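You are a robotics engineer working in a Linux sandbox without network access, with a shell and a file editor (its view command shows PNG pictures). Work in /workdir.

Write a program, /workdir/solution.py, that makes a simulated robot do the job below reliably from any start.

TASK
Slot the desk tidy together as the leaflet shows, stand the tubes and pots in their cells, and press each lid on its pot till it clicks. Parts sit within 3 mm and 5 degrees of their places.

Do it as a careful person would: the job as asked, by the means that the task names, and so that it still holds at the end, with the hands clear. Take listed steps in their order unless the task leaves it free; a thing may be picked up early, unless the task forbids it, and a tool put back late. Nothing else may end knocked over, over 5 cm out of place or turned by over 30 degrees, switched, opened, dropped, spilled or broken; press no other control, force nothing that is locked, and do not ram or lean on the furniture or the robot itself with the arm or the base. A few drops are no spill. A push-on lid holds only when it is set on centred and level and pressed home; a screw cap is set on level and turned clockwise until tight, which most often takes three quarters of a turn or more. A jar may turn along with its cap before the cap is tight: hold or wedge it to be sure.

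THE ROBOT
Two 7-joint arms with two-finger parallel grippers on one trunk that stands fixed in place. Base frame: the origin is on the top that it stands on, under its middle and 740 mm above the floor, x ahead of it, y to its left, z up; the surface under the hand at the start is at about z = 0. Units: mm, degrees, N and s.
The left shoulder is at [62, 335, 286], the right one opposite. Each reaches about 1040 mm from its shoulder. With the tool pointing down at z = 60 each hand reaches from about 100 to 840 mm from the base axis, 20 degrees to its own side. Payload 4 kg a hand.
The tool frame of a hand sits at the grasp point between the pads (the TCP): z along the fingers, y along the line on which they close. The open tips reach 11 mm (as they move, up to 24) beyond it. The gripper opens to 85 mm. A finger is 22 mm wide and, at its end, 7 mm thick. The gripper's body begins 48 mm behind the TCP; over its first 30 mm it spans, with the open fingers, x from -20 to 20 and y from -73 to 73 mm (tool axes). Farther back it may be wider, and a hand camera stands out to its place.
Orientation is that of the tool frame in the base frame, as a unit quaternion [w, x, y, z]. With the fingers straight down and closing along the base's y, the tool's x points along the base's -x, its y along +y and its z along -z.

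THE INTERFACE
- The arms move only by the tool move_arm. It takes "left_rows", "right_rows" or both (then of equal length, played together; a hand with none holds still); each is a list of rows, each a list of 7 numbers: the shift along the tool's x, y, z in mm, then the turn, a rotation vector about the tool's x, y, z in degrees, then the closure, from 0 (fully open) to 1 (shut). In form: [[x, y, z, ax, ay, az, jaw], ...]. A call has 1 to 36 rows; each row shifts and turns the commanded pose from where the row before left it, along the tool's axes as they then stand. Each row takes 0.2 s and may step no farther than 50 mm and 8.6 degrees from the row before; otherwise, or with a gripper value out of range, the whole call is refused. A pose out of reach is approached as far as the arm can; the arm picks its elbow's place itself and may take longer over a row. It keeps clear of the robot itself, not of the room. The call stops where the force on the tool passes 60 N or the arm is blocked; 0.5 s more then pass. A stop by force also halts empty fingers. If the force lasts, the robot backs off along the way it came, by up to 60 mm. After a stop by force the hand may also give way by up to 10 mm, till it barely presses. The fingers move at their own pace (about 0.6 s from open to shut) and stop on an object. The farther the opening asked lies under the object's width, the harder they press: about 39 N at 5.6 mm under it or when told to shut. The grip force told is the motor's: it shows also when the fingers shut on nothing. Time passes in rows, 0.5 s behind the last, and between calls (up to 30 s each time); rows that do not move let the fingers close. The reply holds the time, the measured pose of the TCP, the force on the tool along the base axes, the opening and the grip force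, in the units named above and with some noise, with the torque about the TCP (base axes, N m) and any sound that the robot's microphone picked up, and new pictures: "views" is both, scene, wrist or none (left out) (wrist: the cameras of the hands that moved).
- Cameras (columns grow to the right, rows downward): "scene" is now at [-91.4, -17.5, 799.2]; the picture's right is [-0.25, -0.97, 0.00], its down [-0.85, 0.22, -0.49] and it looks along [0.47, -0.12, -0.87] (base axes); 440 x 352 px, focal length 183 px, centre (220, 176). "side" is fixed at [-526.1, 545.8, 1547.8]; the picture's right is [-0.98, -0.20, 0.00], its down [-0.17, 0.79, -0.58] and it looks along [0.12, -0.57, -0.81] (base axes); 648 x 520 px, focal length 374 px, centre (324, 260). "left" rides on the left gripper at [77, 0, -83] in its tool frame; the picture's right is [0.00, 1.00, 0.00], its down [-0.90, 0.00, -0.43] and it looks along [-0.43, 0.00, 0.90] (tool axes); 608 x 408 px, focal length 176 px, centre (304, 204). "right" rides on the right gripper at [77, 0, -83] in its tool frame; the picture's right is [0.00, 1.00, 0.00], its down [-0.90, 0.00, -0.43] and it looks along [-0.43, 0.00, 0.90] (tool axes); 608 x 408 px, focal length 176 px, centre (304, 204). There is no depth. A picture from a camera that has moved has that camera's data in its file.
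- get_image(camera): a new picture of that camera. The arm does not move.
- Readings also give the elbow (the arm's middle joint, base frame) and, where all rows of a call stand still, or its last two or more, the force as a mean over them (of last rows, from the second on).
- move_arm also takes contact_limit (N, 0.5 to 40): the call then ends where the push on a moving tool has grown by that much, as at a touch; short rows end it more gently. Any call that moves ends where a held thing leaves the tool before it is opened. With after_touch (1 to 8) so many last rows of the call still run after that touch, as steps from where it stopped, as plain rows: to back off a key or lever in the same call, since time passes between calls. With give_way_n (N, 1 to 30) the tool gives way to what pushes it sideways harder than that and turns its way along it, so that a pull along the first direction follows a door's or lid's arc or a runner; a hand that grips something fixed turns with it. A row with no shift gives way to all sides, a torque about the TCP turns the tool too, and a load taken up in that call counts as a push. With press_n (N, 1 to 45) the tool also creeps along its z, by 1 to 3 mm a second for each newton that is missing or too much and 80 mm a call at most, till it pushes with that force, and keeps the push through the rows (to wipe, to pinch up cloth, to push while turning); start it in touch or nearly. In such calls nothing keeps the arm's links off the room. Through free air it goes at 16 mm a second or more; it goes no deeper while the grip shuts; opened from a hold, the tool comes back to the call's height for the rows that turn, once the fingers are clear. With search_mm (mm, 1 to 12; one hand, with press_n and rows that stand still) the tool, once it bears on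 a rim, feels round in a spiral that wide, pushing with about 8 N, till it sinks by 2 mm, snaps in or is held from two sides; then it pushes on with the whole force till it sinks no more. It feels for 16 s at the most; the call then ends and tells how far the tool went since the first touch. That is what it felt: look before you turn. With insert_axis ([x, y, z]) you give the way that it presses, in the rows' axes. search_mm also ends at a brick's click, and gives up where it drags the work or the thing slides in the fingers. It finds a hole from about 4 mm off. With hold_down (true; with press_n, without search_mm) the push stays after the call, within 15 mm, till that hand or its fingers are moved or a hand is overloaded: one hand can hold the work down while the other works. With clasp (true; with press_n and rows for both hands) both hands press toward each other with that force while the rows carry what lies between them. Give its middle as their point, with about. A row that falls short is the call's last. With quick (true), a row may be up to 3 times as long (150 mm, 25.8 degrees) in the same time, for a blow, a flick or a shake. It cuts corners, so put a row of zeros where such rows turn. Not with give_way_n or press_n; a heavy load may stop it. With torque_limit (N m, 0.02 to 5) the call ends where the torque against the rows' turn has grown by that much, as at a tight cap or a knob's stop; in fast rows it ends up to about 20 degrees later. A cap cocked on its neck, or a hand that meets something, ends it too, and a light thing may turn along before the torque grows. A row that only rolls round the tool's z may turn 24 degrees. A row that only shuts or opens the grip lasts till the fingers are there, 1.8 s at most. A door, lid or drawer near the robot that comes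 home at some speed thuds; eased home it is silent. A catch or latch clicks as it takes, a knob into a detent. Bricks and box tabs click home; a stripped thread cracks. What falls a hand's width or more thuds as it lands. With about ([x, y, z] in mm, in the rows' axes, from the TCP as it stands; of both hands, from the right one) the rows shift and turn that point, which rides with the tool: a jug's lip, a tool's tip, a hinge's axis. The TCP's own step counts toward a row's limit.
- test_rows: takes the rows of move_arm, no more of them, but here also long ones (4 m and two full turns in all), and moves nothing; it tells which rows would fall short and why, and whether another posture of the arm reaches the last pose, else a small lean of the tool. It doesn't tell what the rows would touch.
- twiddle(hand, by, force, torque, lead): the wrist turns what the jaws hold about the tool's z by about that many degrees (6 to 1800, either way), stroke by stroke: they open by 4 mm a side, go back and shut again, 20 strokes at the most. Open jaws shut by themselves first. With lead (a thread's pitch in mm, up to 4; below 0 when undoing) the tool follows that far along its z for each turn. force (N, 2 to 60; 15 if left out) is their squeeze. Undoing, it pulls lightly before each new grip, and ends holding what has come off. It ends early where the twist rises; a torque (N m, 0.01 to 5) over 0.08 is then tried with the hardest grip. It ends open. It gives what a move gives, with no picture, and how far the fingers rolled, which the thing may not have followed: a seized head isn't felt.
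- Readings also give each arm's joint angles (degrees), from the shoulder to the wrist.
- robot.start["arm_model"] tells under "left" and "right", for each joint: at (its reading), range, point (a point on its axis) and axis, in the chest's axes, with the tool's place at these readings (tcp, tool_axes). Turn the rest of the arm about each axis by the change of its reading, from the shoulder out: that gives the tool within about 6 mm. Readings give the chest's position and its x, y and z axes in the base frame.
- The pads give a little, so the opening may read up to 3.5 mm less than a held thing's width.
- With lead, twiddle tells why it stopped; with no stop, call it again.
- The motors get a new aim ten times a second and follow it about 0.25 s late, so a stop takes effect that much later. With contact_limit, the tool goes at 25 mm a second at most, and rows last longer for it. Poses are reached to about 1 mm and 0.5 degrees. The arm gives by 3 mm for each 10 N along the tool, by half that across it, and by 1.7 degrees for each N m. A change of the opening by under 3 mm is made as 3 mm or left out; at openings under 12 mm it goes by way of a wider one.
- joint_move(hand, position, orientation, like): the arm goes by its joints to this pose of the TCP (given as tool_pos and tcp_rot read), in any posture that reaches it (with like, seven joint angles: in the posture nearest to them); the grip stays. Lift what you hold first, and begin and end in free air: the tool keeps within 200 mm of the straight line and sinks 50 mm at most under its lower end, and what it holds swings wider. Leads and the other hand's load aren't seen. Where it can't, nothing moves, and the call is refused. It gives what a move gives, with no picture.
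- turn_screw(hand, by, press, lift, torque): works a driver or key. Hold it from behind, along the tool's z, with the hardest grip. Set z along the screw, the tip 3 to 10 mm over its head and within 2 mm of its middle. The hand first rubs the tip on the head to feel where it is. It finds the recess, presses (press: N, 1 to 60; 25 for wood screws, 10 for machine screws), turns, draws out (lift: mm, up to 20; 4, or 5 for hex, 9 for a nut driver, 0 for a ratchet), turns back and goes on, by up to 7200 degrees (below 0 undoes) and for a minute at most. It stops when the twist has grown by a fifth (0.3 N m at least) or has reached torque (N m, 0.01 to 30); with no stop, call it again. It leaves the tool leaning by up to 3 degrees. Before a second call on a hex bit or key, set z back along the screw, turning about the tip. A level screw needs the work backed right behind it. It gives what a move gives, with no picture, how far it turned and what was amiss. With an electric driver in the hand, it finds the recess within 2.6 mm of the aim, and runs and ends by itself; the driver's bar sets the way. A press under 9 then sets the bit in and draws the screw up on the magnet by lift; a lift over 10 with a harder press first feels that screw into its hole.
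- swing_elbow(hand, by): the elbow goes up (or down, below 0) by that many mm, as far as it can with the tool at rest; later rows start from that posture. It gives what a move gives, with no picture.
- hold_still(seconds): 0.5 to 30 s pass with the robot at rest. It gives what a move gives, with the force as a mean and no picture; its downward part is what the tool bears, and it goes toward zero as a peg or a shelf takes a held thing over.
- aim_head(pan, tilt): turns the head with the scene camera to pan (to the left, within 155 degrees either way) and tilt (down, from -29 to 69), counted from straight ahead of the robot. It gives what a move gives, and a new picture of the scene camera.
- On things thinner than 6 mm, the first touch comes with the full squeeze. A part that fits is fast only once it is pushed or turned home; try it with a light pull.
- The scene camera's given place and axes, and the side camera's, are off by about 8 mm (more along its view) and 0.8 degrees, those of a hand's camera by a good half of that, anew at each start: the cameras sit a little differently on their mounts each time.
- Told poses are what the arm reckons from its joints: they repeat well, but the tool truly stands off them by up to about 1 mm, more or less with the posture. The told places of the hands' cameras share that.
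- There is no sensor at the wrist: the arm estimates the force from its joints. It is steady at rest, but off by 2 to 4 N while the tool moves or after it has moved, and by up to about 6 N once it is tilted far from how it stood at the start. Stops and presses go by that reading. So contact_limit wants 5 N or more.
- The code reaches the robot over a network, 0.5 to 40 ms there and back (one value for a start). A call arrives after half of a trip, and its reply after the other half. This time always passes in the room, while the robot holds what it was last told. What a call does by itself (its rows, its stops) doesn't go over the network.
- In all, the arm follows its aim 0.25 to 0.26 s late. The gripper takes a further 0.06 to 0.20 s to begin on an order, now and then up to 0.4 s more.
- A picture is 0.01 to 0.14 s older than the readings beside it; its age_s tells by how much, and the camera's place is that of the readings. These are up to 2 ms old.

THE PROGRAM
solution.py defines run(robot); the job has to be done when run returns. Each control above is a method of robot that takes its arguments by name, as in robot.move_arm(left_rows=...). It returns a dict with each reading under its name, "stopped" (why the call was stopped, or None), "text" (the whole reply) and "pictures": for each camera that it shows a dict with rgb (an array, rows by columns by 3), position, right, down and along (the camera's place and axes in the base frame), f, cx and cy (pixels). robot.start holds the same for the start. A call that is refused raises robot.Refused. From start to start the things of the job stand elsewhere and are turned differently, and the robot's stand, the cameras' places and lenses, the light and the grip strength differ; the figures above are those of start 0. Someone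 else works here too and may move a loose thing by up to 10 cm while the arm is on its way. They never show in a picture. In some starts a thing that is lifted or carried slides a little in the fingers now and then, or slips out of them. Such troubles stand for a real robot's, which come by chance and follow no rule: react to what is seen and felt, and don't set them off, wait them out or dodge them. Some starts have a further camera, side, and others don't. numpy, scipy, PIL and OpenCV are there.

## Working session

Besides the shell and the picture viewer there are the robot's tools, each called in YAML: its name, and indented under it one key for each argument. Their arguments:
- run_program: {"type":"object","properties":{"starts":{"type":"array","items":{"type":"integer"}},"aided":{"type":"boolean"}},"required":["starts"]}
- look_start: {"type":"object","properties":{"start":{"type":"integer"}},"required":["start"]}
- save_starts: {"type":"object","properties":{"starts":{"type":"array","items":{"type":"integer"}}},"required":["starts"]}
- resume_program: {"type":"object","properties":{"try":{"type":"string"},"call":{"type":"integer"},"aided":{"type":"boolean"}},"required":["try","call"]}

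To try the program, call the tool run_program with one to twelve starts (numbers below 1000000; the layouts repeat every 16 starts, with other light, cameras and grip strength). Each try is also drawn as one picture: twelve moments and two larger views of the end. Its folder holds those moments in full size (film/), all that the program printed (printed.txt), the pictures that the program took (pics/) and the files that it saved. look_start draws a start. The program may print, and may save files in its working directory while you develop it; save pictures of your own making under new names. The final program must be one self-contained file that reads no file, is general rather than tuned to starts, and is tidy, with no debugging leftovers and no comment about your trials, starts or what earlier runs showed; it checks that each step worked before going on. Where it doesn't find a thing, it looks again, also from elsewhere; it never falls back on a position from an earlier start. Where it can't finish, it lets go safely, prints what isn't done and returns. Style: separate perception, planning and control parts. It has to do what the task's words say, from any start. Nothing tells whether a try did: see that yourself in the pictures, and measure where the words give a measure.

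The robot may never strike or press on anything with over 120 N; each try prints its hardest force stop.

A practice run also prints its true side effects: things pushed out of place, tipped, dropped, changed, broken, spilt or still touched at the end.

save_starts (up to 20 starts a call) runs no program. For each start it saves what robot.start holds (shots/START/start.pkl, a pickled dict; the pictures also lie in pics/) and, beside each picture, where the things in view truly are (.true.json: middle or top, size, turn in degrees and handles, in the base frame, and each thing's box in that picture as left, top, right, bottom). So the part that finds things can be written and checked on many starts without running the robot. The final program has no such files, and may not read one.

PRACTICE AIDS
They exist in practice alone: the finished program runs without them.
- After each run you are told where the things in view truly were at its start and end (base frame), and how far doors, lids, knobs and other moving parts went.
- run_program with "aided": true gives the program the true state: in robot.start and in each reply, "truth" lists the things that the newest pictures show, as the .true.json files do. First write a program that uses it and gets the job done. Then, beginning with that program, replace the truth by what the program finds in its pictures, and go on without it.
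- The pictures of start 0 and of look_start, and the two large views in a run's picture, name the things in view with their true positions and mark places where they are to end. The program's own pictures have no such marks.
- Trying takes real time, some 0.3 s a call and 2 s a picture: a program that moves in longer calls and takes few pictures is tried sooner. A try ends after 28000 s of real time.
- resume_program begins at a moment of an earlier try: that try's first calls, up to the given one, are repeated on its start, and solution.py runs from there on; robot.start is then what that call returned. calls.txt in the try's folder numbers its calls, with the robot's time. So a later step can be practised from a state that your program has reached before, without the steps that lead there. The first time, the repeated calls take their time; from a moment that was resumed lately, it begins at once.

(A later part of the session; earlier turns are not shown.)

```bash
cd /workdir/dev/src; sed -n 1,400p 50_job*
```

```text
# ======================================================================================
# Control: the job
# ======================================================================================

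class Stuck(Exception):
    """The job can't be finished."""


class Baffled(Stuck):
    """A part can't be got hold of as things stand."""


SURE = 0.28
FAINT = 0.08
CENTRED = 1.2


class Scout:
    """Moves the hands' cameras about and keeps the scene up to date.

    `strayed` tells where the parts that have gone astray were last, `stands` where a part can be put back.
    While it isn't `thorough`, it gives up soon on a part that is hard to find or to get at."""

    def __init__(self, robot):
        self.arms = [Arm(robot, "right"), Arm(robot, "left")]
        self.scene = Scene()
        self.strayed = {}
        self.stands = {}
        self.thorough = False

    @property
    def hold(self):
        return self.arm.hold

    def use(self, arm):
        """Goes on with this arm, once the other has made way; with None, both make way."""
        for other in self.arms:
            if other is not arm and apart(other.aim, parking_pose(other)) > 50.0:
                self.arm = other
                self.go(parking_pose(other))
        self.arm = arm

    def use_for(self, place):
        """Takes the arm that is well placed to look at a place."""
        def cost(arm):
            return abs(np.linalg.norm((arm.shoulder - place)[:2]) - 430.0) - 120.0 * (arm is self.arm)

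        self.use(min(self.arms, key=cost))

    def go(self, goal, height=LOOKING_HEIGHT):
        stopped = self.arm.travel(goal, height)
        for arm in self.arms:
            arm.check_hold(self.arm.reply)
        if stopped:
            raise Stuck(f"the {self.arm.side} arm didn't get through ({stopped})")

    def views_from(self, poses):
        views = []
        for pose in poses:
            self.arm.travel(pose, LOOKING_HEIGHT)
            views.append(self.arm.look())
        return views

    def overview(self, place, distance):
        """Views of a place from three sides, from high up."""
        self.arm.asked = FULL_OPENING
        return self.views_from(overview_poses(self.arm, place, distance))

    def look_round(self, place):
        """Views of a place from all round, in which the known things near it are looked at again."""
        self.use_for(place)
        self.arm.asked = FULL_OPENING
        views = self.views_from(ring_poses(self.arm, place, obstacles(None, self.scene, self.arms)))
        scene = self.scene
        if np.linalg.norm(scene.base.pos - place) < 200.0:
            self.locate_tidy(views)
        for part, pose in list(scene.loose.items()):
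            if np.linalg.norm(pose.pos - place) < 130.0 and part not in self.strayed:
                blockers = scene.solids(but=[part])
                if isinstance(part, Panel):
                    fit = fit_standing_panel(views, part, scene.seat(part), blockers)
                else:
                    fit = fit_round(views, part, pose, blockers)
                note('neighbour', part, fit, pose)
                if fit.share() > 0.3:
                    scene.loose[part] = fit.pose
        return views

    def survey(self):
        """Finds the base, sets each hand's camera true on it, and finds the parts."""
        self.arms[1].swing_to(parking_pose(self.arms[1]))
        self.arms[0].swing_to(survey_poses(self.arms[0])[0])
        views = []
        for arm in self.arms:
            self.use(arm)
            own = self.views_from(survey_poses(arm))
            self.set_camera_true(own)
            for view in own:
                view.remount(arm.mount)
            views += own
        for rack in RACKS:
            self.locate_rack(rack, views)
        for parts in (TUBES + POTS, LIDS):
            self.locate_round(parts, views)
        self.stands = dict(self.scene.loose)

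    def set_camera_true(self, views):
        """Finds the base and, from close views of it, how the camera sits on the hand."""
        for _ in range(3):
            base = max((find_bare_base(view) for view in views), key=Fit.count)
            if base.share() > 0.6 and base.count() > 150:
                close_views = self.views_from(calibration_poses(self.arm, base.pose))
                mount, fit = calibrate(close_views, base.pose)
                note('calibrated', mount, fit)
                if fit.share() > 0.7 and front_redness(close_views, fit.pose) > 0.1:
                    self.arm.mount, self.scene.base = mount, fit.pose
                    return
            views = self.overview(np.array([250.0, 0.0, 0.0]), 420.0)
        raise Stuck("the base was not found")

    def locate_rack(self, rack, views):
        """Enters a rack and its panels in the scene, once a close look has left no doubt which way round it stands."""
        for distance in (240.0, 280.0, 320.0):
            place = find_rack(views, rack, self.scene.base)
            self.use_for(place.pos)
            views = self.overview(place.pos, distance)
            fit, other_way = fit_rack_both_ways(views, rack, place)
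            note('rack', rack, fit, other_way)
            if fit.count(FLUTES) > max(40.0, 1.3 * other_way.count(FLUTES)) and fit.share() > 0.3:
                self.scene.racks[rack] = fit.pose
                self.scene.loose.update({panel: self.scene.seat(panel) for panel in rack.panels})
                return
            views += self.overview(MEETING_PLACE * [1, 1, 0], 380.0)
        raise Stuck(f"the {rack.name} was not found")

    def locate_round(self, parts, views):
        """Enters cups or lids in the scene, the plainest first, so that none of them is taken for another."""
        def sighting_of(part):
            return find_round(views, part, Area(*TABLE), self.scene)

        for part in sorted(parts, key=lambda part: -sighting_of(part).sureness):
            sighting = sighting_of(part)
            note('found', part, sighting)
            if sighting.sureness > SURE:
                self.scene.loose[part] = sighting.pose
            else:
                with contextlib.suppress(Baffled):
                    self.search_for(part, sighting.pose.pos if sighting.pose else MEETING_PLACE)

    def locate_tidy(self, views, blockers=(), trifle=0.0):
        """Brings the base's pose up to date, unless it has shifted by less than a trifle."""
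        scene = self.scene
        fit = follow_tidy(views, scene, blockers)
        note('track', self, fit)
        if fit.share() < 0.42:
            moved = find_tidy(views, scene, blockers)
            note('refound', self, moved)
            fit = moved if moved.share() > max(0.45, fit.share() + 0.12) else fit
        if fit.share() > 0.33 and fit.count() > 25 and apart(fit.pose, scene.base) >= trifle:
            scene.base = fit_tidy(views, scene, fit.pose, blockers, (2, 2), grid_only=True).pose

    def spot(self, part, views, place):
        """The likeliest pose that the views show for a missing part."""
        grounds = [] if isinstance(part, Panel) else [(Area(*TABLE), 0.0), (around(place, 150.0), BASE_TOP)]
        if isinstance(part, Lid):
            grounds.append((around(place, 150.0), BASE_TOP + part.pot.height - PLUG / 3))
        sightings = [find_round(views, part, area, self.scene, z) for area, z in grounds]
        if all(sighting.sureness < 2 * SURE for sighting in sightings):
            sightings.append(find_any_way(views, part, self.scene, place, 150.0))
        best = max(sightings, key=by_sureness)
        if isinstance(part, Cup) and best.pose:
            best.pose = right_way_up(views, part, best.pose, self.strayed[part], self.scene)
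        return best

    def search_near(self, part, place):
        """The likeliest sighting of a part round a place; a sign of it off to the side is followed up."""
        for _ in range(2):
            views = self.look_round(place)
            if len(views) < 2:
                break
            sighting = self.spot(part, views, place)
            note('searched', self, part, sighting, place)
            if sighting.sureness > SURE / 2:
                sign = sighting.pose.apply(part.middle) * [1, 1, 0]
            else:
                sign = place if isinstance(part, Panel) else likely_place(views, part, self.scene)
            if np.linalg.norm(sign - place) < 70.0:
                return sighting
            place = sign
        return Sighting(0.0, None)

    def search_for(self, part, last):
        """Looks for a part round the place where it last was, and then all over the table."""
        self.scene.loose.pop(part, None)
        self.scene.fitted.pop(part, None)
        self.strayed[part] = last = last * [1, 1, 0]
        places = [np.array([x, y, 0.0]) for x in (220.0, 440.0) for y in (-300.0, -60.0, 180.0) if self.thorough]
        best = Sighting(SURE / 2 if self.thorough else SURE, None)
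        for place in sorted([last, *places], key=lambda place: np.linalg.norm(place - last)):
            best = max(best, self.search_near(part, place), key=by_sureness)
            if best.sureness > 1.3 * SURE:
                break
        if not best.pose:
            raise Baffled(f"the {part.name} was not found")
        self.note_found(part, best.pose)

    def note_found(self, part, pose):
        """Enters a part that was missing in the scene."""
        scene = self.scene
        self.strayed[part] = pose.apply(part.middle)
        if isinstance(part, Panel) and pose.tilt < 12.0:
            if np.linalg.norm(pose.pos - scene.base.apply(part.home.pos)) < 2.5:
                scene.fitted[part] = part.home
                return
            if np.linalg.norm(pose.pos - scene.seat(part).pos) < 2.5:
                pose = scene.seat(part)
                del self.strayed[part]
        elif pose.tilt < UPRIGHT:
            pose = level(*pose.pos[:2], pose.pos[2] if pose.pos[2] > 5.0 else 0.0)
        scene.loose[part] = pose

    def sight(self, part, views):
        """A loose part's pose about where it was (None if it is gone), and how far its top leans aside."""
        scene, was = self.scene, self.scene.loose[part]
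        if not isinstance(part, Panel):
            sighting = sight_round(views, part, was, scene.solids(but=[part]))
            if sighting.sureness <= SURE:
                sighting = max(sighting, find_round(views, part, around(was.pos, 130.0), scene), key=by_sureness)
            note('confirm', part, sighting)
            enough = FAINT if apart(sighting.pose, was) < 4.0 else SURE
            return sighting.pose if sighting.sureness > enough else None, 0.0
        rack = next(rack for rack in RACKS if part in rack.panels)
        fit = fit_rack(views, rack, scene.racks[rack], [panel for panel in rack.panels if panel in scene.loose])
        seat = fit.pose @ rack.seat(part) if fit.share() > 0.4 else scene.seat(part)
        own = fit_standing_panel(views, part, seat)
        note('confirm', part, fit, own)
        return seat if own.share() > 0.25 else None, top_offset(part, own.pose, seat)

    def track(self, trifle=0.0):
        """Looks how the held part sits in the fingers, and where the tidy is."""
        view = self.arm.look()
        if self.hold:
            self.hold.update(view)
        self.locate_tidy([view], [self.hold.solid(view.tool)] if self.hold else [], trifle)
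        return view

    def inspect(self, part):
        """Looks straight down on a fitted part.  Returns its pose in the base's frame; None if it isn't there."""
        scene = self.scene
        self.go(overhead(self.arm, (scene.base @ part.home).apply(part.height * UP)))
        views = [self.track()]
        guess, blockers = scene.base @ part.home, scene.solids(but=[part])
        if isinstance(part, Panel):
            fit = fit_standing_panel(views, part, guess, blockers)
        else:
            fit = fit_round(views, part, guess, blockers, (6, 3, 2))
            scene.play = measure_play(views, scene)
        pose = scene.base.inverse() @ fit.pose
        note('inspect', self, part, fit, pose)
        return pose if fit.share() > 0.4 else None


class Handler(Scout):
    """Takes parts into a hand, however they stand or lie, and sets them down."""

    def reach(self, goal, way_out):
        """Brings the fingers to the goal, the last bit against the way out.  Returns whether nothing was in the way."""
        above = goal.shifted((DEEPEST + 8.0) * way_out)
        self.go(above)
        self.arm.settle(above, 0.4)
        return not self.arm.guide(above, straight(above, goal, 5.0), contact_limit=8.0)

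    def withdraw(self, opening, way_out=UP):
        """Opens the fingers and draws back."""
        arm = self.arm
        arm.hold = None
        arm.grip(min(opening, FULL_OPENING))
        arm.move(arm.aim.shifted((DEEPEST + 8.0) * way_out), 10.0)
        arm.move(arm.aim.at_height(max(arm.aim.pos[2], LOOKING_HEIGHT + 20.0)))

    def give_up_grip(self, opening, way_out):
        """Draws back from a grip that has failed, and keeps later grips off that spot."""
        note('missed', self)
        self.scene.bumps.append(self.arm.tips)
        self.withdraw(opening, way_out)

    def grip_top(self, part, pose):
        """Shuts the fingers on the top of a part.  Returns whether they hold it."""
        arm = self.arm
        arm.grip(gripping_opening(part))
        note('grip', self)
        if abs(arm.opening - part.width) < 2.5:
            taken = between_pads(part, pose.inverse() @ arm.pose)
            arm.hold = Hold(part, arm.opening, taken, taken, arm.look() if isinstance(part, Panel) else None)
        return bool(arm.hold)

    def take_standing(self, part, plan, vouched):
        """Grips a part by its top, after a look whether it is still there.  Returns whether that worked.

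        Where earlier looks have vouched for its place, one poor view doesn't count against them."""
        scene, planned_at = self.scene, self.scene.loose[part]
        self.use(plan.arm)
        arm = self.arm
        arm.asked = approach_opening(part)
        tool = spun(planned_at, plan.spin_from) @ plan.grasp
        self.go(tool.at_height(max(LOOKING_HEIGHT, planned_at.pos[2] + 150.0)))
        views = [arm.look()]
        seen, aside = self.sight(part, views)
        seen = seen or (planned_at if vouched else None)
        if not seen:
            self.search_for(part, planned_at.pos)
            return False
        scene.loose[part] = seen
        if apart(seen, planned_at) > 8.0:
            return False
        pose = spun(seen, plan.spin_from)
        arm.asked = opening = approach_opening(part) + 2.0 * max(0.0, aside - 1.0)
        clear = self.reach(pose @ plan.grasp, UP)
        still, _ = self.sight(part, [*views[:isinstance(part, Panel)], arm.look()])
        if clear and (apart(still, seen) < 4.0 if still else vouched) and self.grip_top(part, pose):
            self.lift_off(part)
            return True
        self.give_up_grip(opening, UP)
        self.search_for(part, seen.pos)
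        return False

    def take_leaning(self, panel, plan):
        """Straddles a strayed panel's top edge, swings it upright and grips it.  Returns whether that worked."""
        pose = self.scene.loose[panel]
        self.use(plan.arm)
        arm, start, goal = self.arm, astride(panel, pose, plan.grasp), panel.stood_up(pose) @ plan.grasp
        arm.asked = approach_opening(panel)
        self.reach(start, -start.rot[:, 2])
        note('astride', self, start.pos)
        if np.linalg.norm(arm.pose.pos - start.pos) < 4.5:
            above = goal @ level(0.0, 0.0, min(0.0, goal.local(start.pos)[2]))
            arm.follow(straight(arm.aim, above, 4.0) + straight(above, goal, 5.0), contact_limit=10.0)
            note('righted', self, goal.pos)
            if apart(arm.pose, goal) < 6.0 and self.grip_top(panel, panel.stood_up(pose)):
                self.lift_off(panel)
                return True
        self.give_up_grip(approach_opening(panel), -start.rot[:, 2])
        self.search_for(panel, pose.apply(panel.middle))
        return False

    def lift_off(self, part):
        del self.scene.loose[part]
        self.arm.move(self.arm.aim.shifted(15.0 * UP), 5.0)

    def check_grip(self):
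        """Holds a panel up, so that the other hand's camera can tell how it sits in the fingers."""
        holder, hold = self.arm, self.hold
        self.go(showing_pose(), self.carrying_height())
        reference = holder.look()
        hold.update(reference)
        guess = hold.pose(holder.pose)
        self.arm, = (arm for arm in self.arms if arm is not holder)
        self.arm.asked = FULL_OPENING
        fit = fit_held_by_top(self.views_from(poses_facing(guess.apply(hold.part.middle), self.arm)), hold.part, guess)
        self.use(holder)
        note('checked', self, hold.part, fit, guess)
        if fit.share() > 0.6:
            grasp = between_pads(hold.part, fit.pose.inverse() @ reference.tool)
            holder.hold = Hold(hold.part, hold.opening, grasp, grasp, reference)

    def pinch(self, part, pinch):
        """Grips a fallen part across its width and lifts it a little.  Returns whether that worked."""
        self.use(pinch.arm)
        arm, way_out, opening = self.arm, -pinch.tool.rot[:, 2], min(FULL_OPENING, pinch.width + 11.0)
        arm.asked = opening
        if not self.reach(pinch.tool, way_out) and np.linalg.norm(arm.pose.pos - pinch.tool.pos) > 3.0:
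            arm.move(pinch.tool, 4.0, contact_limit=8.0)
        note('pinching', self, pinch)
        if np.linalg.norm(arm.pose.pos - pinch.tool.pos) < 5.0:
            arm.grip(pinch.width - 9.0)
            note('pinched', self, pinch)
            if abs(arm.opening - pinch.width) < 6.0:
                grasp = self.scene.loose[part].inverse() @ arm.pose
                arm.hold = Hold(part, arm.opening, grasp, grasp)
                self.lift_off(part)
                return True
        self.give_up_grip(opening, way_out)
        self.search_for(part, pinch.tool.pos)
        return False

    def drag(self, panel, drag):
        """Shifts a fallen panel with the shut fingers, and looks where it has got to."""
        self.use(drag.arm)
        arm, middle = self.arm, self.scene.loose[panel].apply(panel.middle)
        arm.asked = 0.0
        if drag.on_face:
            self.reach(drag.tool.shifted(-8.0 * UP), UP)
            arm.move(arm.aim.shifted(drag.shift), 4.0, press_n=7.0)
        elif not self.reach(drag.tool, UP) or arm.move(arm.aim.shifted(drag.shift), 5.0, contact_limit=10.0):
            self.scene.bumps.append(arm.tips)
        note('dragged', self)
        self.withdraw(0.0)
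        self.search_for(panel, middle + arm.pose.pos - drag.tool.pos)
```

```bash
cd /workdir/dev/src; sed -n 400,740p 50_job*
```

```text
    def hand_over(self, panel, pinch):
        """Picks up a lying panel and passes it to the other hand.  Returns that hand's plan; None if it failed."""
        scene, lay = self.scene, self.scene.loose[panel]
        if not self.pinch(panel, pinch):
            return None
        giver, taker = sorted(self.arms, key=lambda arm: arm is not pinch.arm)
        self.go(pinch.goal @ giver.hold.grasp, pinch.goal.pos[2])
        views, guess = [giver.look()], giver.hold.pose(giver.pose)
        self.arm, taker.asked = taker, approach_opening(panel) + 10.0
        views += self.views_from(poses_beside(panel, guess, taker))
        fit = fit_held_by_edges(views, panel, guess)
        pose = fit_any_way(views[1:], panel, fit.pose, reaches=(2, 1.5), slack=(1, 1, 1, 0.5, 0.5, 0.5)).pose
        plan = plan_passing(panel, pose, giver.pose, giver.opening, taker, scene, obstacles(panel, scene, self.arms))
        note('offered', self, panel, fit, pose, guess, plan)
        if plan and fit.share() > 0.4:
            if self.reach(pose @ plan.grasp, pose.rot[:, 2]) and self.grip_top(panel, pose):
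                self.arm = giver
                self.withdraw(pinch.width + 12.0, -giver.pose.rot[:, 2])
                self.use(taker)
                return plan
            self.give_up_grip(approach_opening(panel) + 10.0, pose.rot[:, 2])
        self.use(giver)
        self.set_down(lay)
        self.search_for(panel, lay.pos)
        return None

    def set_down(self, pose):
        """Brings the held part to a pose on the table or on a tray, and lets it go there."""
        arm, opening = self.arm, self.hold.opening + 9.0
        goal = pose @ self.hold.grasp
        self.go(goal.at_height(self.carrying_height()), self.carrying_height())
        if not arm.move(goal.shifted(15.0 * UP), 10.0, contact_limit=10.0):
            arm.move(goal.shifted(-6.0 * UP), 3.0, contact_limit=6.0)
        note('set down', self, goal.pos)
        self.withdraw(opening, -arm.pose.rot[:, 2])

    def carrying_height(self):
        return TALLEST + 35.0 + np.linalg.norm(self.hold.grasp.pos)

    def pick_up_panel(self, panel, may_drag):
        """Takes one step toward holding a fallen panel by its top.  Returns the plan for it once it is so held."""
        scene, middle = self.scene, self.scene.loose[panel].apply(panel.middle)
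        pinch = plan_handover(panel, scene, self.arms)
        note('handover', panel, pinch)
        awkward = not pinch or (may_drag and pinch.cost > AWKWARD)
        if awkward and not self.thorough and np.linalg.norm(middle - scene.base.pos) > 150.0:
            raise Baffled(f"the {panel.name} lies badly")
        drag = plan_drag(panel, scene, self.arms) if awkward else None
        if drag:
            note('drag', drag)
            self.drag(panel, drag)
        elif pinch:
            return self.hand_over(panel, pinch)
        else:
            scene.bumps.clear()
            self.search_for(panel, middle)
        return None

    def stand_up(self, part):
        """Stands a fallen cup or lid up again, where it or a fitted part stood before."""
        scene = self.scene
        places = [pose.pos for other, pose in self.stands.items() if other is part or other in scene.fitted]
        pinch = plan_standing_up(part, [*places, scene.loose[part].apply(part.middle)], scene, self.arms)
        note('standing up', part, pinch)
        if not pinch:
            raise Baffled(f"the {part.name} lies out of the fingers' reach")
        if self.pinch(part, pinch):
            self.set_down(pinch.goal)
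            self.search_for(part, pinch.goal.pos)

    def take(self, part):
        """Gets the part into a hand, held by its top.  Returns the plan for it; None if it turns out to be fitted."""
        scene = self.scene
        scene.bumps.clear()
        if part not in scene.loose:
            self.search_for(part, self.strayed.get(part, MEETING_PLACE))
        for tries in range(8):
            if part in scene.fitted:
                return None
            plan = plan_taking(part, scene, self.arms, self.arm)
            if plan:
                note('plan', part, plan)
                if not isinstance(part, Panel) and (part not in self.stands or scene.loose[part].pos[2] < 5.0):
                    self.stands[part] = scene.loose[part]
                leaning = isinstance(part, Panel) and part in self.strayed
                taken = self.take_leaning(part, plan) if leaning else self.take_standing(part, plan, vouched=tries > 1)
                plan = plan if taken else None
            elif isinstance(part, Panel):
                plan = self.pick_up_panel(part, may_drag=tries % 3 < 2)
            else:
                self.stand_up(part)
            if plan:
                return plan
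        raise Baffled(f"the {part.name} could not be taken")


class Job(Handler):
    """Fits the parts in the leaflet's order."""

    def tool_for(self, pose):
        """The tool's pose that brings the held part to a pose in the base's frame."""
        return self.scene.base @ pose @ self.hold.grasp

    def misplacement(self, target):
        """How far the held part is off the target: a shift in the base's axes, and the tilt."""
        pose = self.scene.base.inverse() @ self.hold.pose(self.arm.pose)
        return pose.pos - target.pos, pose.tilt

    def carry_over(self, target):
        """Carries the held part to above its place, and looks there how things stand."""
        height = self.carrying_height()
        for _ in range(3):
            goal = self.tool_for(target).at_height(height)
            self.go(goal, height)
            self.track()
            if apart(self.tool_for(target), goal) < 15.0:
                break

    def hover(self, pose):
        """Brings the held part exactly to a pose in the base's frame, after a last look.  Returns the tool's pose."""
        for _ in range(3):
            self.carry_over(pose)
            self.arm.move(self.tool_for(pose.shifted(UP)))
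            before = self.scene.base
            self.track(trifle=5.0)
            if self.scene.base is before:
                break
        goal = self.tool_for(pose)
        self.arm.move(goal)
        self.arm.settle(goal, 0.3)
        return goal

    def seated(self, target):
        """Whether the held part has gone all the way down, and a panel level too."""
        part = self.hold.part
        self.hold.update(self.arm.look())
        shift, tilt = self.misplacement(target)
        note('seated', self, shift, tilt)
        if isinstance(part, Panel):
            return shift[2] < (4.0 if part in self.strayed else 2.2) and tilt < 2.0
        return shift[2] < 27.0

    def slot_sloping(self, panel, target):
        """Tilts the held panel into its groove, feeling to the sides if it catches.  Returns whether it is in."""
        for aside, beyond in ((0.0, 0.0), (0.0, 2.0), (1.5, 2.0), (-1.5, 2.0), (3.0, 4.0), (-3.0, 4.0)):
            legs = tilt_in(panel, self.hold, aside, beyond)
            start = self.hover(legs[0][0])
            dip, slide, rest = ([self.tool_for(pose) for pose in leg] for leg in legs)
            if not self.arm.guide(start, dip[1:], contact_limit=7.0):
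                self.arm.guide(slide[0], slide[1:], contact_limit=9.0)
                self.arm.guide(slide[-1], rest, contact_limit=12.0)
                if self.seated(target):
                    return True
            note('retry', self)
            self.arm.move(self.arm.aim.shifted(14.0 * UP), 4.0)
        return False

    def lower_in(self, part, target):
        """Lowers the held part into its place, feeling to the sides if it catches.  Returns whether it is in."""
        for aside in ((0, 0), (0, 0), (0, 1), (0, -1), (1, 0), (-1, 0), (0, 2), (0, -2)):
            pose = target @ level(*(1.5 if isinstance(part, Panel) else 4.0) * np.array(aside), 0.0)
            start = self.hover(pose.shifted(entry_height(part) * UP))
            end = self.tool_for(self.scene.play @ pose.shifted(-5.0 * UP))
            self.arm.guide(start, straight(start, end, 4.0), contact_limit=8.0)
            if self.seated(target):
                return True
            self.arm.move(self.arm.aim.at_height(start.pos[2]), 8.0)
        return False

    def press_on(self, lid, target):
        """Sets the held lid on its pot and presses it.  Returns whether it has clicked."""
        for _ in range(2):
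            pose = Pose(self.scene.fitted[lid.pot].pos + (lid.pot.height - PLUG) * UP, target.rot)
            start = self.hover(pose.shifted(entry_height(lid) * UP))
            self.arm.guide(start, straight(start, self.tool_for(pose.shifted(-3.0 * UP)), 2.0), contact_limit=8.0)
            note('touch', self, self.misplacement(pose))
            for options in ({}, {"search_mm": 5.0}):
                clicked = self.arm.press(28.0, **options)
                note('press', self, self.misplacement(pose))
                if clicked:
                    return True
            self.arm.move(self.arm.aim.at_height(start.pos[2]), 4.0)
        return False

    def let_go(self, part):
        """Lets a fitted part go.  Returns where the tool stood, in the base's frame."""
        self.arm.hold = None
        self.arm.grip(release_opening(part))
        stood = self.scene.base.inverse() @ self.arm.pose
        self.withdraw(release_opening(part))
        return stood

    def centre(self, part, stood):
        """Shifts a cup, or a pot by its lid's knob, to its place in its cell.  Returns whether it is there.

        It is gripped again just where the tool stood when it was let go, so only the shift need be exact."""
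        for tries_left in range(3, -1, -1):
            pose = self.inspect(part)
            if not pose:
                return False
            self.scene.fitted[part] = pose
            if apart(pose, self.scene.place(part)) < CENTRED or not tries_left:
                return True
            arm, tool = self.arm, self.scene.base @ stood
            self.reach(tool, UP)
            arm.settle(tool, 0.3)
            arm.grip(gripping_opening(part))
            shift = self.scene.base.rot @ (self.scene.place(part).pos - pose.pos)
            lifted = arm.pose.shifted(2.0 * UP + shift)
            arm.follow([arm.aim.shifted(2.0 * UP), arm.aim.shifted(2.0 * UP + shift)])
            arm.settle(lifted, 0.3)
            arm.move(arm.aim.shifted(-2.0 * UP))
            note('shifted', self, shift)
            stood = self.let_go(part)

    def straighten(self, panel):
        """Sets a sloping panel upright if it leans in its groove, as the slotted panels need it."""
        pose = self.inspect(panel)
        aside = top_offset(panel, pose, panel.home) if pose else 0.0
        plan = aside > 2.5 and plan_taking(panel, self.scene, self.arms, self.arm)
        if plan and plan.cost < CRAMPED:
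            self.use(plan.arm)
            self.arm.asked = approach_opening(panel) + 2.0 * aside
            if self.reach(self.scene.base @ panel.home @ plan.grasp, UP):
                self.arm.grip(gripping_opening(panel))
            note('straightened', self, aside)
            self.let_go(panel)

    def install(self, part):
        """Takes a part and fits it, or looks where it has got to instead."""
        if part is SLOTTED[0]:
            for panel in SLOPING:
                self.straighten(panel)
        plan = self.take(part)
        if not plan:
            return
        target = spun(part.home, plan.spin_to)
        fitting = self.slot_sloping if part in SLOPING else self.press_on if part in LIDS else self.lower_in
        if isinstance(part, Panel) and part in self.strayed:
            self.check_grip()
        fits = fitting(part, target)
        if not fits and isinstance(part, Panel):
            self.check_grip()
            fits = fitting(part, target)
        if fits:
            stood = self.let_go(part)
            self.scene.fitted[part] = part.home
            if self.inspect(part) if isinstance(part, Panel) else self.centre(part, stood):
                return
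        else:
            self.set_down(self.stands[part])
        self.search_for(part, self.arm.pose.pos)

    def fit(self, part):
        """Goes on till the part is seen to be in its place."""
        for _ in range(5):
            try:
                self.install(part)
            except Dropped as drop:
                note('DROPPED', self)
                self.search_for(part, *drop.args)
            if part in self.scene.fitted:
                return
        raise Baffled(f"the {part.name} would not go in")

    def do_step(self, parts):
        """Fits the parts of one step.  One that is hard to get at waits till the others are out of its way."""
        for thorough in (False, True) if len(parts) > 1 else (True,):
            self.thorough = thorough
            for part in parts:
                if part in self.scene.fitted:
                    continue
                if part in self.strayed:
                    self.scene.loose.pop(part, None)
                try:
                    self.fit(part)
                except Baffled:
                    if thorough:
                        raise

    def review(self, part):
        """A last look at a tube or at a lidded pot, which is centred again if it has shifted."""
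        pose = self.inspect(part)
        if not pose:
            self.search_for(part, self.scene.base.apply(part.home.pos))
            self.fit(part)
        elif apart(pose, self.scene.place(part)) > 1.5 * CENTRED:
            self.scene.fitted[part] = pose
            plan = plan_taking(part, self.scene, self.arms, self.arm)
            if plan and plan.cost < CRAMPED:
                self.use(plan.arm)
                self.arm.asked = release_opening(part)
                self.centre(part, spun(pose, plan.spin_from) @ plan.grasp)

    def do(self):
        self.survey()
        for step in STEPS:
            self.do_step(step)
        for part in TUBES + LIDS:
            self.review(part)

    def empty_hand(self):
        """Sets down what the hand holds: where it stood or, failing that, right below."""
        with contextlib.suppress(Stuck):
            if self.hold.part in self.stands:
                self.set_down(self.stands[self.hold.part])
        if self.hold:
            self.arm.move(self.arm.aim.at_height(0.0), 5.0, contact_limit=8.0)
            self.withdraw(self.hold.opening + 9.0)

    def clear_hands(self):
        """Empties both hands and takes them out of the way."""
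        for arm in self.arms:
            if arm.hold:
                self.arm = arm
                with contextlib.suppress(Dropped):
                    self.empty_hand()
        self.use(None)


def run(robot):
    job = Job(robot)
    try:
        job.do()
    except Exception as trouble:  # Whatever it is, the hands have to be cleared.
        note('trouble', trouble)
        missing = ", ".join(part.name for part in PARTS if part not in job.scene.fitted)
        print(f"Not finished: {trouble}.  Not fitted: {missing or 'none'}.")
    with contextlib.suppress(Stuck, robot.Refused):
        job.clear_hands()
```

```bash
cd /workdir/dev/src; cat 40_arm* 27_fallen*
```

```text
# ======================================================================================
# Control: an arm
# ======================================================================================

GIVE = 0.38


class Dropped(Exception):
    """A held part has left the fingers, at the place that is given."""


class Arm:
    """One arm: its readings, its moves and its camera."""

    def __init__(self, robot, side):
        self.robot, self.side = robot, side
        self.mirror = 1.0 if side == "left" else -1.0
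        self.mount = CAMERA_MOUNT
        self.hold = None
        self.reply = robot.start
        self.aim = self.pose
        self.asked = self.opening
        model = robot.start["arm_model"][side]
        joints = np.array(model["point"])
        self.shoulder = np.array([*joints[0, :2], joints[1, 2]]) + robot.start["chest position"]
        self.other_shoulder = self.shoulder * [1, -1, 1]
        self.upper_arm = np.linalg.norm(joints[3] - joints[1])
        self.forearm = np.linalg.norm(joints[5] - joints[3])
        self.hand_length = np.linalg.norm(model["tcp"] - joints[5])

    @property
    def pose(self):
        w, x, y, z = self.reply[f"{self.side}_tcp_rot"]
        return Pose(self.reply[f"{self.side}_tool_pos"], Rotation.from_quat([x, y, z, w]).as_matrix())

    @property
    def opening(self):
        return self.reply[f"{self.side}_opening"]

    @property
    def force(self):
        return np.array(self.reply[f"{self.side}_contact_force"])

    @property
    def joints(self):
        return np.array(self.reply[f"{self.side}_joint angles"])

    @property
    def tips(self):
        """The ends of the two fingers."""
        return self.pose.apply([[0.0, side * (self.opening / 2 + 4.0), tip_reach(self.opening)] for side in (-1, 1)])

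    def check_hold(self, reply):
        """Raises Dropped if the reply says so, or if the fingers have closed on where the held part was."""
        if self.hold:
            closed = reply[f"{self.side}_opening"] < min(self.hold.opening - 1.5, self.asked + 2.0)
            if closed or "left the tool" in (reply["stopped"] or ""):
                self.hold, self.aim = None, self.pose
                raise Dropped(self.pose.pos)

    def wrist(self, tool):
        """Where the wrist is for a pose, from the shoulder."""
        return tool.pos - self.hand_length * tool.rot[:, 2] - self.shoulder

    def posture(self, tool):
        """The joint angles for a pose, with the elbow up; None out of reach."""
        wrist = self.wrist(tool)
        span, a, b = np.linalg.norm(wrist), self.upper_arm, self.forearm
        bend = (span ** 2 - a ** 2 - b ** 2) / (2 * a * b)
        if not -0.81 < bend < 0.97:
            return None
        elbow = math.degrees(math.acos(bend))
        lift = math.degrees(math.acos(wrist[2] / span) - math.acos((span ** 2 + a ** 2 - b ** 2) / (2 * a * span)))
        hand = (about_z(bearing(wrist)) @ turn([0.0, lift + elbow, 0.0])).T @ tool.rot
        twist = (bearing(hand[:, 2]) + 90.0) % 180.0 - 90.0
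        hand = about_z(-twist) @ hand
        return np.array([-self.mirror * bearing(wrist), lift, 0.0, elbow, self.mirror * twist,
                         bearing(hand[[2, 0], 2]), wrap(180.0 + self.mirror * bearing(hand[1, 1::-1]))])

    def way(self, tool):
        """The bearing of the tool from the shoulder."""
        return bearing(tool.pos - self.shoulder)

    def roll(self, tool):
        """The angle that the last joint has at the tool's place and heading, with the fingers straight down."""
        return wrap(180.0 + self.mirror * (self.way(tool) - tool.heading))

    def _rows(self, poses):
        closure = float(np.clip(1.0 - self.asked / FULL_OPENING, 0.0, 1.0))
        rows, before = [], self.aim
        for pose in poses:
            step = before.inverse() @ pose
            rows.append([*map(float, step.pos), *map(float, turn_vector(step.rot)), closure])
            before = pose
        return rows

    def follow(self, poses, **options):
        """Moves through the poses, one a row.  Returns why it stopped early, or None."""
        for begin in range(0, len(poses), 36):
            part = poses[begin:begin + 36]
            self.reply = self.robot.move_arm(**{f"{self.side}_rows": self._rows(part)}, **options)
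            self.check_hold(self.reply)
            way = np.linalg.norm(part[-1].pos - self.aim.pos)
            off = part[-1].inverse() @ self.pose
            six = np.r_[off.pos, turn_vector(off.rot)]
            short = np.linalg.norm(six[:3]) > 6.0 or np.linalg.norm(six[3:]) > 3.0
            if self.reply["stopped"] or "press_n" in options or short:
                self.aim = self.pose
                return self.reply["stopped"] or (None if "press_n" in options else "fell short")
            # Rows are steps from the pose last commanded, which is known only by where the tool got to.
            trust = 0.7 if way > 60.0 else 0.3
            self.aim = part[-1].nudged(six * np.repeat([trust, 0.3 * trust], 3))
        return None

    def move(self, goal, step=40.0, **options):
        return self.follow(straight(self.aim, goal, step), **options)

    def settle(self, goal, within=0.5, angle=0.4, tries=4):
        """Trims the aim till the measured pose is at the goal."""
        for _ in range(tries):
            shift, twist = goal.pos - self.pose.pos, turn_vector(goal.rot @ self.pose.rot.T)
            if np.linalg.norm(shift[:2]) < within and abs(shift[2]) < 1.0 and np.abs(twist).max() < angle:
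                break
            trim = np.where(np.abs(twist) < 0.8 * angle, 0.0, 0.6 * twist)
            self.move(Pose(self.aim.pos + 0.6 * shift, turn(trim) @ self.aim.rot))

    def guide(self, start, poses, **options):
        """Follows the poses with the trim that the tool has got at the start."""
        trim = start.inverse() @ self.aim
        return self.follow([pose @ trim for pose in poses], **options)

    def press(self, force, **options):
        """Presses straight down and eases off again.  Returns whether a click was heard."""
        self.follow([self.aim] * 10, press_n=force, **options)
        sounds = " ".join(line for line in self.reply["text"].splitlines() if "heard" in line)
        self.aim = self.pose.shifted(-GIVE * max(0.0, self.force[2]) * UP)
        self.move(self.pose, 4.0)
        return "snap" in sounds or "click" in sounds

    def grip(self, opening):
        self.asked = opening
        self.follow([self.aim] * 3)

    def look(self):
        self.follow([self.aim], views="wrist")
        picture = self.reply["pictures"][self.side]
        axes = np.array([picture["right"], picture["down"], picture["along"]]).T
        tool = Pose(self.pose.pos, Rotation.from_matrix(axes @ CAMERA_MOUNT.rot.T).as_matrix())
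        return View(picture, tool, self.opening, self.mount)

    def swing_to(self, goal):
        """Goes to a pose in free air by the joints, which also brings a strayed elbow back up."""
        joints = self.posture(goal)
        if joints is not None:
            x, y, z, w = Rotation.from_matrix(goal.rot).as_quat()
            with contextlib.suppress(self.robot.Refused):
                self.reply = self.robot.joint_move(hand=self.side, position=goal.pos.tolist(),
                                                   orientation=[w, x, y, z], like=joints.tolist())
                self.aim = self.pose

    def travel(self, goal, height):
        """Goes over to the goal, at the height at least.  Returns why it didn't get there, or None."""
        load = np.linalg.norm(self.hold.grasp.pos) if self.hold else 0.0
        swing = not self.hold and (apart(self.aim, goal) > 220.0 or abs(self.joints[2]) > 25.0)
        for _ in range(3):
            if swing:
                start, end = (pose.at_height(max(pose.pos[2], SWINGING_HEIGHT + load)) for pose in (self.aim, goal))
                self.move(start)
                self.swing_to(kept_off(self, end))
            stopped = self.follow(route(self, goal, height))
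            swing = stopped == "fell short"
            if not swing:
                break
        return stopped


# ======================================================================================
# Perception: fallen parts
# ======================================================================================

def brownness(rgb):
    """A measure of colour that shadows hardly change: grey board is low in it, wood middling, brown board high."""
    logs = np.log(rgb + 6.0)
    return logs[..., 0] - logs[..., 2] + 0.16 * logs.mean(-1)


def likeness(part, rgb, wood):
    """How far each pixel's colour speaks for the part, from -1 to 1, where bare wood shows the colour `wood`."""
    if isinstance(part, Panel):
        browner = brownness(rgb) - brownness(wood)
        greener = np.log((rgb[..., 1] + 6.0) / (rgb[..., 0] + 6.0) * wood[0] / wood[1])
        votes = np.min([browner - part.shade[0], part.shade[1] - browner, 0.3 - greener], 0) / 0.06
    else:
        votes = 4.0 * tint(part, rgb.reshape(-1, 3)).reshape(rgb.shape[:2]) - 1.0
    return np.clip(votes, -1.0, 1.0) * np.clip(rgb.max(-1) / 60.0, 0.0, 1.0) ** 2


class Witness:
    """What a view shows beyond the known things: colours, at half its size, and edges."""

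    def __init__(self, view, scene, look_alikes):
        self.view, self.votes = view, None
        rows, columns = np.mgrid[0:view.rgb.shape[0]:2, 0:view.rgb.shape[1]:2] + 0.5
        sideways = (np.dstack([columns, rows]) - view.centre) / view.focal
        rays = view.camera.apply(np.dstack([sideways, np.ones_like(rows)]))
        trays, parts, alike = (np.min([solid.entry(view.camera.pos, rays) for solid in solids], 0).clip(max=2000.0)
                               for solids in (map(Solid, scene.trays()), scene.solids(), look_alikes))
        self.depth = np.float32(np.minimum(trays, parts))
        self.rgb = cv2.resize(view.rgb, rows.shape[::-1], interpolation=cv2.INTER_AREA)
        self.wood = self.rgb[(view.free[::2, ::2] > 0) & (trays < parts)]
        self.explained = cv2.dilate(np.uint8(alike < np.minimum(trays, parts + 1.0)), np.ones((3, 3))) > 0
        logs = cv2.GaussianBlur(np.log(view.rgb + 15.0), (0, 0), 0.8)
        slopes = (np.gradient(logs, axis=1) + 1j * np.gradient(logs, axis=0)) ** 2
        known = np.kron(cv2.morphologyEx(self.depth, cv2.MORPH_GRADIENT, np.ones((3, 3))) > 14.0, np.ones((2, 2)))
        slopes = slopes.mean(-1) / (np.abs(slopes).mean(-1) + 0.035 ** 2) * view.free * (1.0 - 0.6 * known)
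        self.edges = cv2.GaussianBlur(np.float32(np.dstack([slopes.real, slopes.imag])), (0, 0), 0.8)

    def ask_for(self, part, wood):
        votes = np.minimum(likeness(part, self.rgb, wood), np.where(self.explained, 0.2, 1.0))
        self.votes = np.float32(votes * self.view.free[::2, ::2])

    def _sight(self, points):
        view = self.view
        pixels = view.project(points)
        depth = view.pick(self.depth, pixels / 2 - 0.25, cv2.INTER_NEAREST)
        return pixels, (points - view.camera.pos) @ view.camera.rot[:, 2] < depth + 4.0

    def colour(self, points):
        """How far the colour at rows of points speaks for the part asked for; 0 where they are hidden."""
        pixels, in_sight = self._sight(points)
        return self.view.pick(self.votes, pixels / 2 - 0.25) * in_sight

    def halo(self, corners):
        """How far the colour just outside the outline of each row of corners speaks for the part too."""
        pixels, ways = self.view.project(corners), circle(1.0, 0.0, 12)[:, :2]
        middles = pixels.mean(1, keepdims=True)
        reach = ((pixels - middles) @ ways.T).max(1) + 4.0
        return self.view.pick(self.votes, (middles + reach[..., None] * ways) / 2 - 0.25).clip(0.0).mean(1)

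    def lines(self, points, ahead):
        """How well the picture's edges run from rows of points toward those ahead, from -1 to 1."""
        pixels, in_sight = self._sight(points)
        run, edges = (self.view.project(ahead) - pixels) @ [1, 1j], self.view.pick(self.edges, pixels) @ [1, -1j]
        return -(edges * run ** 2).real / (np.abs(run) ** 2 + 1e-3) * in_sight


def panel_lines(panel, x=0.0, spacing=4.0):
    """The border and the sides of the notches in a plane of a panel."""
    border = panel.border() + [x, 0.0, 0.0]
    return (sum(line_edge(a, b, unit((a + b) / 2 - border.mean(0)), ANY_CHANGE, 0, spacing)
                for a, b in zip(border, np.roll(border, -1, 0)))
            + sum(line_edge([x, y + side * NOTCH / 2, low + 1.0], [x, y + side * NOTCH / 2, high - 1.0], [0, side, 0],
                            ANY_CHANGE, NOTCHES, spacing) for y, low, high in panel.notches for side in (-1, 1)))


class Search:
    """A search for a part that may lie any way up.  Many poses are tried at once, each as its middle and its axes."""

    def __init__(self, views, part, scene):
        self.part = part
        unlike = [other for other in PARTS if isinstance(other, Panel) and not isinstance(part, Panel)]
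        look_alikes = [*scene.solids(but=unlike), *scene.leaflets(12.0)]
        self.witnesses = [Witness(view, scene, look_alikes) for view in views]
        wood = np.concatenate([witness.wood for witness in self.witnesses])
        for witness in self.witnesses:
            witness.ask_for(part, np.median(wood, 0) if len(wood) else np.array([200.0, 175.0, 145.0]))
        self.tops = np.concatenate([pose.apply(other.outline()[::4]) for other, pose in scene.poses().items()])
        self.supports, self.trays = KDTree(self.tops), [Solid(tray) for tray in scene.trays()]
        self.random = np.random.default_rng(0)

    def _placed(self, points, middles, axes):
        return (points - self.part.middle) @ axes.transpose(0, 2, 1) + middles[:, None]

    def _cuts(self, middles, axes):
        """How many points on the tops of known things lie above the panel."""
        panel, tops = self.part, self.tops[np.linalg.norm(self.tops - middles.mean(0), axis=1) < 260.0]
        local = (tops - middles[:, None]) @ axes + panel.middle
        drop = local[..., 0] / np.where(np.abs(axes[:, 2:, 0]) < 0.05, 0.05, axes[:, 2:, 0])
        y, z = local[..., 1] - drop * axes[:, 2:, 1], local[..., 2] - drop * axes[:, 2:, 2]
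        return ((drop > 6.0) & (np.abs(y) < panel.half_length - 4.0) & (z > 4.0) & (z < panel.top(y) - 4.0)).sum(1)

    def _afloat(self, middles, lowest):
        """How unlikely it is that the part rests as high as it does, for want of a known thing near it."""
        gaps = self.supports.query(middles)[0] - np.linalg.norm(self.part.corners() - self.part.middle, axis=1).max()
        return 0.03 * np.minimum(lowest - BASE_TOP - 10.0, gaps + 20.0).clip(0.0)

    def _buried(self, points):
        """How much more of each row of points lies inside a tray than that of a panel in a groove does."""
        inside = np.any([(points @ tray.normals.T + tray.offsets).max(-1) < -1.5 for tray in self.trays], 0)
        return (inside.mean(1) - 0.35).clip(0.0)

    def _panel_scores(self, middles, axes, sharp):
        panel, lines, border = self.part, panel_lines(self.part, spacing=12.0), self.part.border(6.0)
        halo = np.linspace(border, np.roll(border, -1, 0), 4, endpoint=False).reshape(-1, 3)
        inside, outside, starts, ends = (self._placed(points, middles, axes) for points in
                                         (panel.filling(), halo, lines.points, lines.points + lines.along))
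        scores = []
        for witness in self.witnesses:
            facing = (unit(witness.view.camera.pos - middles) * axes[:, :, 0]).sum(1)
            score = np.abs(facing) ** 0.5 * (witness.colour(inside).mean(1) - witness.colour(outside).clip(0.0).mean(1))
            to_face = (np.sign(facing)[:, None] * BOARD / 2 * axes[:, :, 0])[:, None]
            scores.append(score + 1.5 * witness.lines(starts + to_face, ends + to_face).mean(1) if sharp else score)
        return np.mean(scores, 0) - 0.1 * self._cuts(middles, axes).clip(max=5) - 2.0 * self._buried(inside)

    def scores(self, middles, axes, sharp=True):
        """How well the views bear the poses out: by colour, and with `sharp` by edges too."""
        corners = self._placed(self.part.corners(), middles, axes)
        lowest = corners[..., 2].min(1)
        unlikely = -0.1 * lowest.clip(max=0.0) + self._afloat(middles, lowest)
        if isinstance(self.part, Panel):
            return self._panel_scores(middles, axes, sharp) - unlikely
        inside = self._placed(self.part.filling(), middles, axes)
        scores = [witness.colour(inside).mean(1) - witness.halo(corners) for witness in self.witnesses]
        return np.mean(scores, 0) - unlikely

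    def _scatter(self, place, reach, number, yaw=None):
        """Random poses round a place, mostly such as things come to rest in; with a yaw, leaning ones along it."""
        def often(usual, unusual):
            return np.where(self.random.random(number) < 0.6, usual, unusual)

        uniform = partial(self.random.uniform, size=number)
        if yaw is None:
            angles = np.c_[often(self.random.choice([-90, 0, 90], number) + uniform(-12, 12), uniform(-180, 180)),
                           often(uniform(-3, 3), self.random.normal(0, 18, number)), uniform(0, 360)]
            rest = often(uniform(0, BASE_TOP), uniform(0, 90))
        else:
            angles = np.c_[uniform(-60, 60), uniform(-2, 2), yaw + uniform(-6, 6)]
            rest = uniform(RACK_FLOOR, BASE_TOP + 2.0)
        axes = Rotation.from_euler("yxz", angles, degrees=True).as_matrix()
        lowest = self._placed(self.part.corners(), np.zeros((number, 3)), axes)[..., 2].min(1)
        return place * [1, 1, 0] + np.c_[uniform(-reach, reach), uniform(-reach, reach), rest - lowest], axes

    def guesses(self, place, reach, yaw=None, count=8):
        """The likeliest poses round a place: the best of many, improved by ever smaller random steps."""
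        batches = [self._scatter(place, reach, 10000, yaw) for _ in range(6 if yaw is None else 2)]
        scores = np.concatenate([self.scores(*batch, sharp=yaw is not None) for batch in batches])
        middles, axes = (np.concatenate(values) for values in zip(*batches))
        rounds = list(zip((1000, 600, 400, 300, 200, 150, 100, 60, 60, 60), np.geomspace(12.0, 1.5, 10)))
        for keep, step in rounds if yaw is None else rounds[5:]:
            brood = 6000 // keep
            parents = np.repeat(np.argsort(-scores)[:keep], brood)
            steps = step * self.random.normal(size=(len(parents), 6)) * self.random.random((len(parents), 1))
            steps[::brood] = 0.0
            middles, axes = middles[parents] + steps[:, :3], axes[parents] @ turn(steps[:, 3:] * [1, 2, 1])
            scores = self.scores(middles, axes, sharp=step < 7.0)
            best = scores.reshape(keep, brood).argmax(1) + brood * np.arange(keep)
            middles, axes, scores = middles[best], axes[best], scores[best]
        poses = []
        for index in np.argsort(-scores):
            pose = Pose(middles[index] - axes[index] @ self.part.middle, axes[index])
            if all(np.linalg.norm(pose.pos - other.pos) > 5.0 for other in poses):
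                poses.append(pose)
        return poses[:count]


def likely_place(views, part, scene):
    """The place on the table where the views show a fallen cup's or a lid's colour best."""
    search, grid = Search(views, part, scene), Area(*TABLE, 8.0)
    middles = np.c_[grid.x.ravel(), grid.y.ravel(), np.full(grid.x.size, min(part.height / 2, CUP_RADIUS))]
    ways_up = [about_z(yaw) @ turn([0.0, 90.0 * isinstance(part, Cup), 0.0]) for yaw in (0.0, 45.0, 90.0, 135.0)]
    scores = np.max([search.scores(middles, np.tile(axes, (len(middles), 1, 1))) for axes in ways_up], 0)
    return middles[scores.argmax()] * [1, 1, 0]


def edges_any_way(part, view, pose):
    """The edges that a part shows plainly in the view."""
    eye = pose.local(view.camera.pos)
    if isinstance(part, Panel):
        lines = panel_lines(part, math.copysign(BOARD / 2, eye[0]))
        sight = unit(eye - lines.points)
        return lines[np.where(lines.label == NOTCHES, np.abs(sight[:, 0]) > 0.35, (sight * lines.across).sum(1) < 0.15)]
    if isinstance(part, Cup):
        bodies = [cylinder(CUP_RADIUS, 0.0, part.height)]
        ends = circle_edge(CUP_BORE, part.height * (eye[2] > 0.0), -1.0)
        plain = np.abs(unit(eye - ends.points)[:, 2]) > 0.2 if not 0.0 < eye[2] < part.height else []
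    else:
        bodies = [cylinder(CUP_RADIUS, PLUG, LID_DISC), cylinder(CUP_BORE, 0.0, PLUG),
                  cylinder(KNOB_RADIUS, LID_DISC, part.height, 12)]
        ends = circle_edge(KNOB_RADIUS, part.height, 1.0, BLUE, KNOB, 20)
        plain = unit(eye - ends.points)[:, 2] > 0.2
    return silhouette(view, pose, bodies, ANY_CHANGE) + ends[plain]


def fit_any_way(views, part, guess, blockers=(), reaches=(5, 3, 2, 1.5), slack=(6, 6, 6, 8, 8, 8)):
    """A part's pose near the guess, whichever way up it is."""
    panels = [(part, level(0.0, 0.0, 0.0))] if isinstance(part, Panel) else []
    slack = slack if panels else [*slack[:5], 0.0]
    return fit_edges(views, partial(edges_any_way, part), guess, slack, reaches, blockers, panels=panels)


def flat_guesses(views, panel, place, reach):
    """Poses round a place in which a panel, lying flat on the table or on a tray, has its edges borne out best."""
    for face, z in itertools.product((1.0, -1.0), (BOARD / 2, BASE_TOP + BOARD / 2)):
        flat = Pose(z * UP, turn([0.0, -90.0 * face, 0.0])) @ level(*-panel.middle)
        edges = panel_lines(panel, face * BOARD / 2, 2.0).placed(flat)
        edges = replace(edges, points=edges.points.round(3))
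        for _, found in around(place, reach + 50.0).search(views, edges, np.arange(0.0, 360.0, 2.0), count=2):
            yield found @ flat


def find_any_way(views, part, scene, place, reach):
    """The likeliest pose for a part that has fallen round a place.

    A panel is known by its colour, flutes and notches; it is likelier to lie flat, or to stand in or by its groove."""
    search, blockers = Search(views, part, scene), [*scene.solids(), *map(Solid, scene.trays(BASE_TOP - 3.0))]

    def judged(guess, favour=1.0, **options):
        fit = fit_any_way(views, part, guess, blockers, **options)
        score, colour = (search.scores(fit.pose.apply([part.middle]), fit.pose.rot[None], sharp)[0]
                         for sharp in (True, False))
        flutes = fit.count(FLUTES) / max(40, sum(match.expected for match in fit.matches[len(views):]))
        marks = np.clip(max(colour, 0.0) / 0.5 + flutes / 0.6 + fit.count(NOTCHES) / 150, 0.1, 1.0)
        sureness = favour * marks * fit.share() ** 2 * np.clip(score, 0.0, 1.0) ** 0.5
        note('judged', part, fit, score, favour)
        return sureness * favour ** 1.5 * fit.count() ** 0.7 * (1.0 + flutes), Sighting(sureness, fit.pose)

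    verdicts = [judged(pose) for guess in search.guesses(place, reach) for pose in (guess, part.turned_over(guess))]
    if isinstance(part, Panel):
        verdicts += [judged(guess) for guess in flat_guesses(views, part, place, reach)]
        for groove in (scene.seat(part), scene.base @ part.home):
            if np.linalg.norm(groove.pos - place) < reach:
                verdicts += [judged(guess) for guess in search.guesses(groove.pos, 70.0, groove.yaw, 5)]
                verdicts.append(judged(groove, 1.4, reaches=(2, 1.5), slack=(1, 0.3, 0, 0, 3, 0)))
        best = max(verdicts, key=first)[1].pose
        verdicts += [judged(part.laid_flat(best, z), 1.1, slack=(0.3, 6, 6, 8, 0, 0))
                     for z in (BOARD / 2, BASE_TOP + BOARD / 2)]
    return max(verdicts, key=first)[1]


def hollowness(views, pot, pose, blockers):
    """How far the views show a pot's top as a hole, which is dark or unevenly lit, and not as its even card foot."""
    rings = np.r_[circle(5.0, pot.height, 6), circle(11.0, pot.height, 12)], circle(CUP_RADIUS - 1.8, pot.height)
    total = 0.0
    for view in views:
        facing = unit(pose.local(view.camera.pos) - pot.height * UP)[2]
        disc, rim = (np.log(view.colours(pose.apply(points), blockers)[:, 0] + 6.0) for points in rings)
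        if facing > 0.2 and min(len(disc), len(rim)) > 8:
            total += facing * np.clip(np.percentile(rim, 75) - np.median(disc) + 2.0 * disc.std() - 1.25, -0.6, 0.6)
    return total


def right_way_up(views, cup, pose, last, scene):
    """Which end of a cup is its top: a pot's is open; a tube's is the higher, or the farther from its last place."""
    ways = (pose, cup.turned_over(pose))
    if cup in POTS:
        return max(ways, key=lambda way: hollowness(views, cup, way, scene.solids(but=[cup])))
    return min(ways, key=lambda way: np.linalg.norm(way.pos - last) + 10.0 * max(0.0, way.tilt - 95.0))


# ======================================================================================
# Perception: held parts
# ======================================================================================

def fit_held_by_edges(views, panel, guess):
    """The pose of a panel that is held by its edges, where it may have slid along or swung."""
    fits = [fit_any_way(views, panel, guess.nudged([0, along, 0, 0, 0, swing]), reaches=(4, 2, 1.5))
            for along in (0.0, -7.0, 7.0, -14.0, 14.0) for swing in (0.0, -8.0, 8.0)]
    return max(fits, key=Fit.count)


def fit_held_by_top(views, panel, guess):
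    """The pose of a panel that is held by its faces, anywhere near the guess in its own plane."""
    fits = [fit_any_way(views, panel, guess.nudged([0, along, up, pitch, 0, 0]), reaches=(4, 2, 1.5),
                        slack=(1, 9, 9, 9, 0.5, 0.5))
            for along, up, pitch in itertools.product((0.0, -9.0, 9.0), (0.0, -8.0, 8.0, -16.0), (0.0, -6.0, 6.0))]
    return max(fits, key=Fit.count)
```

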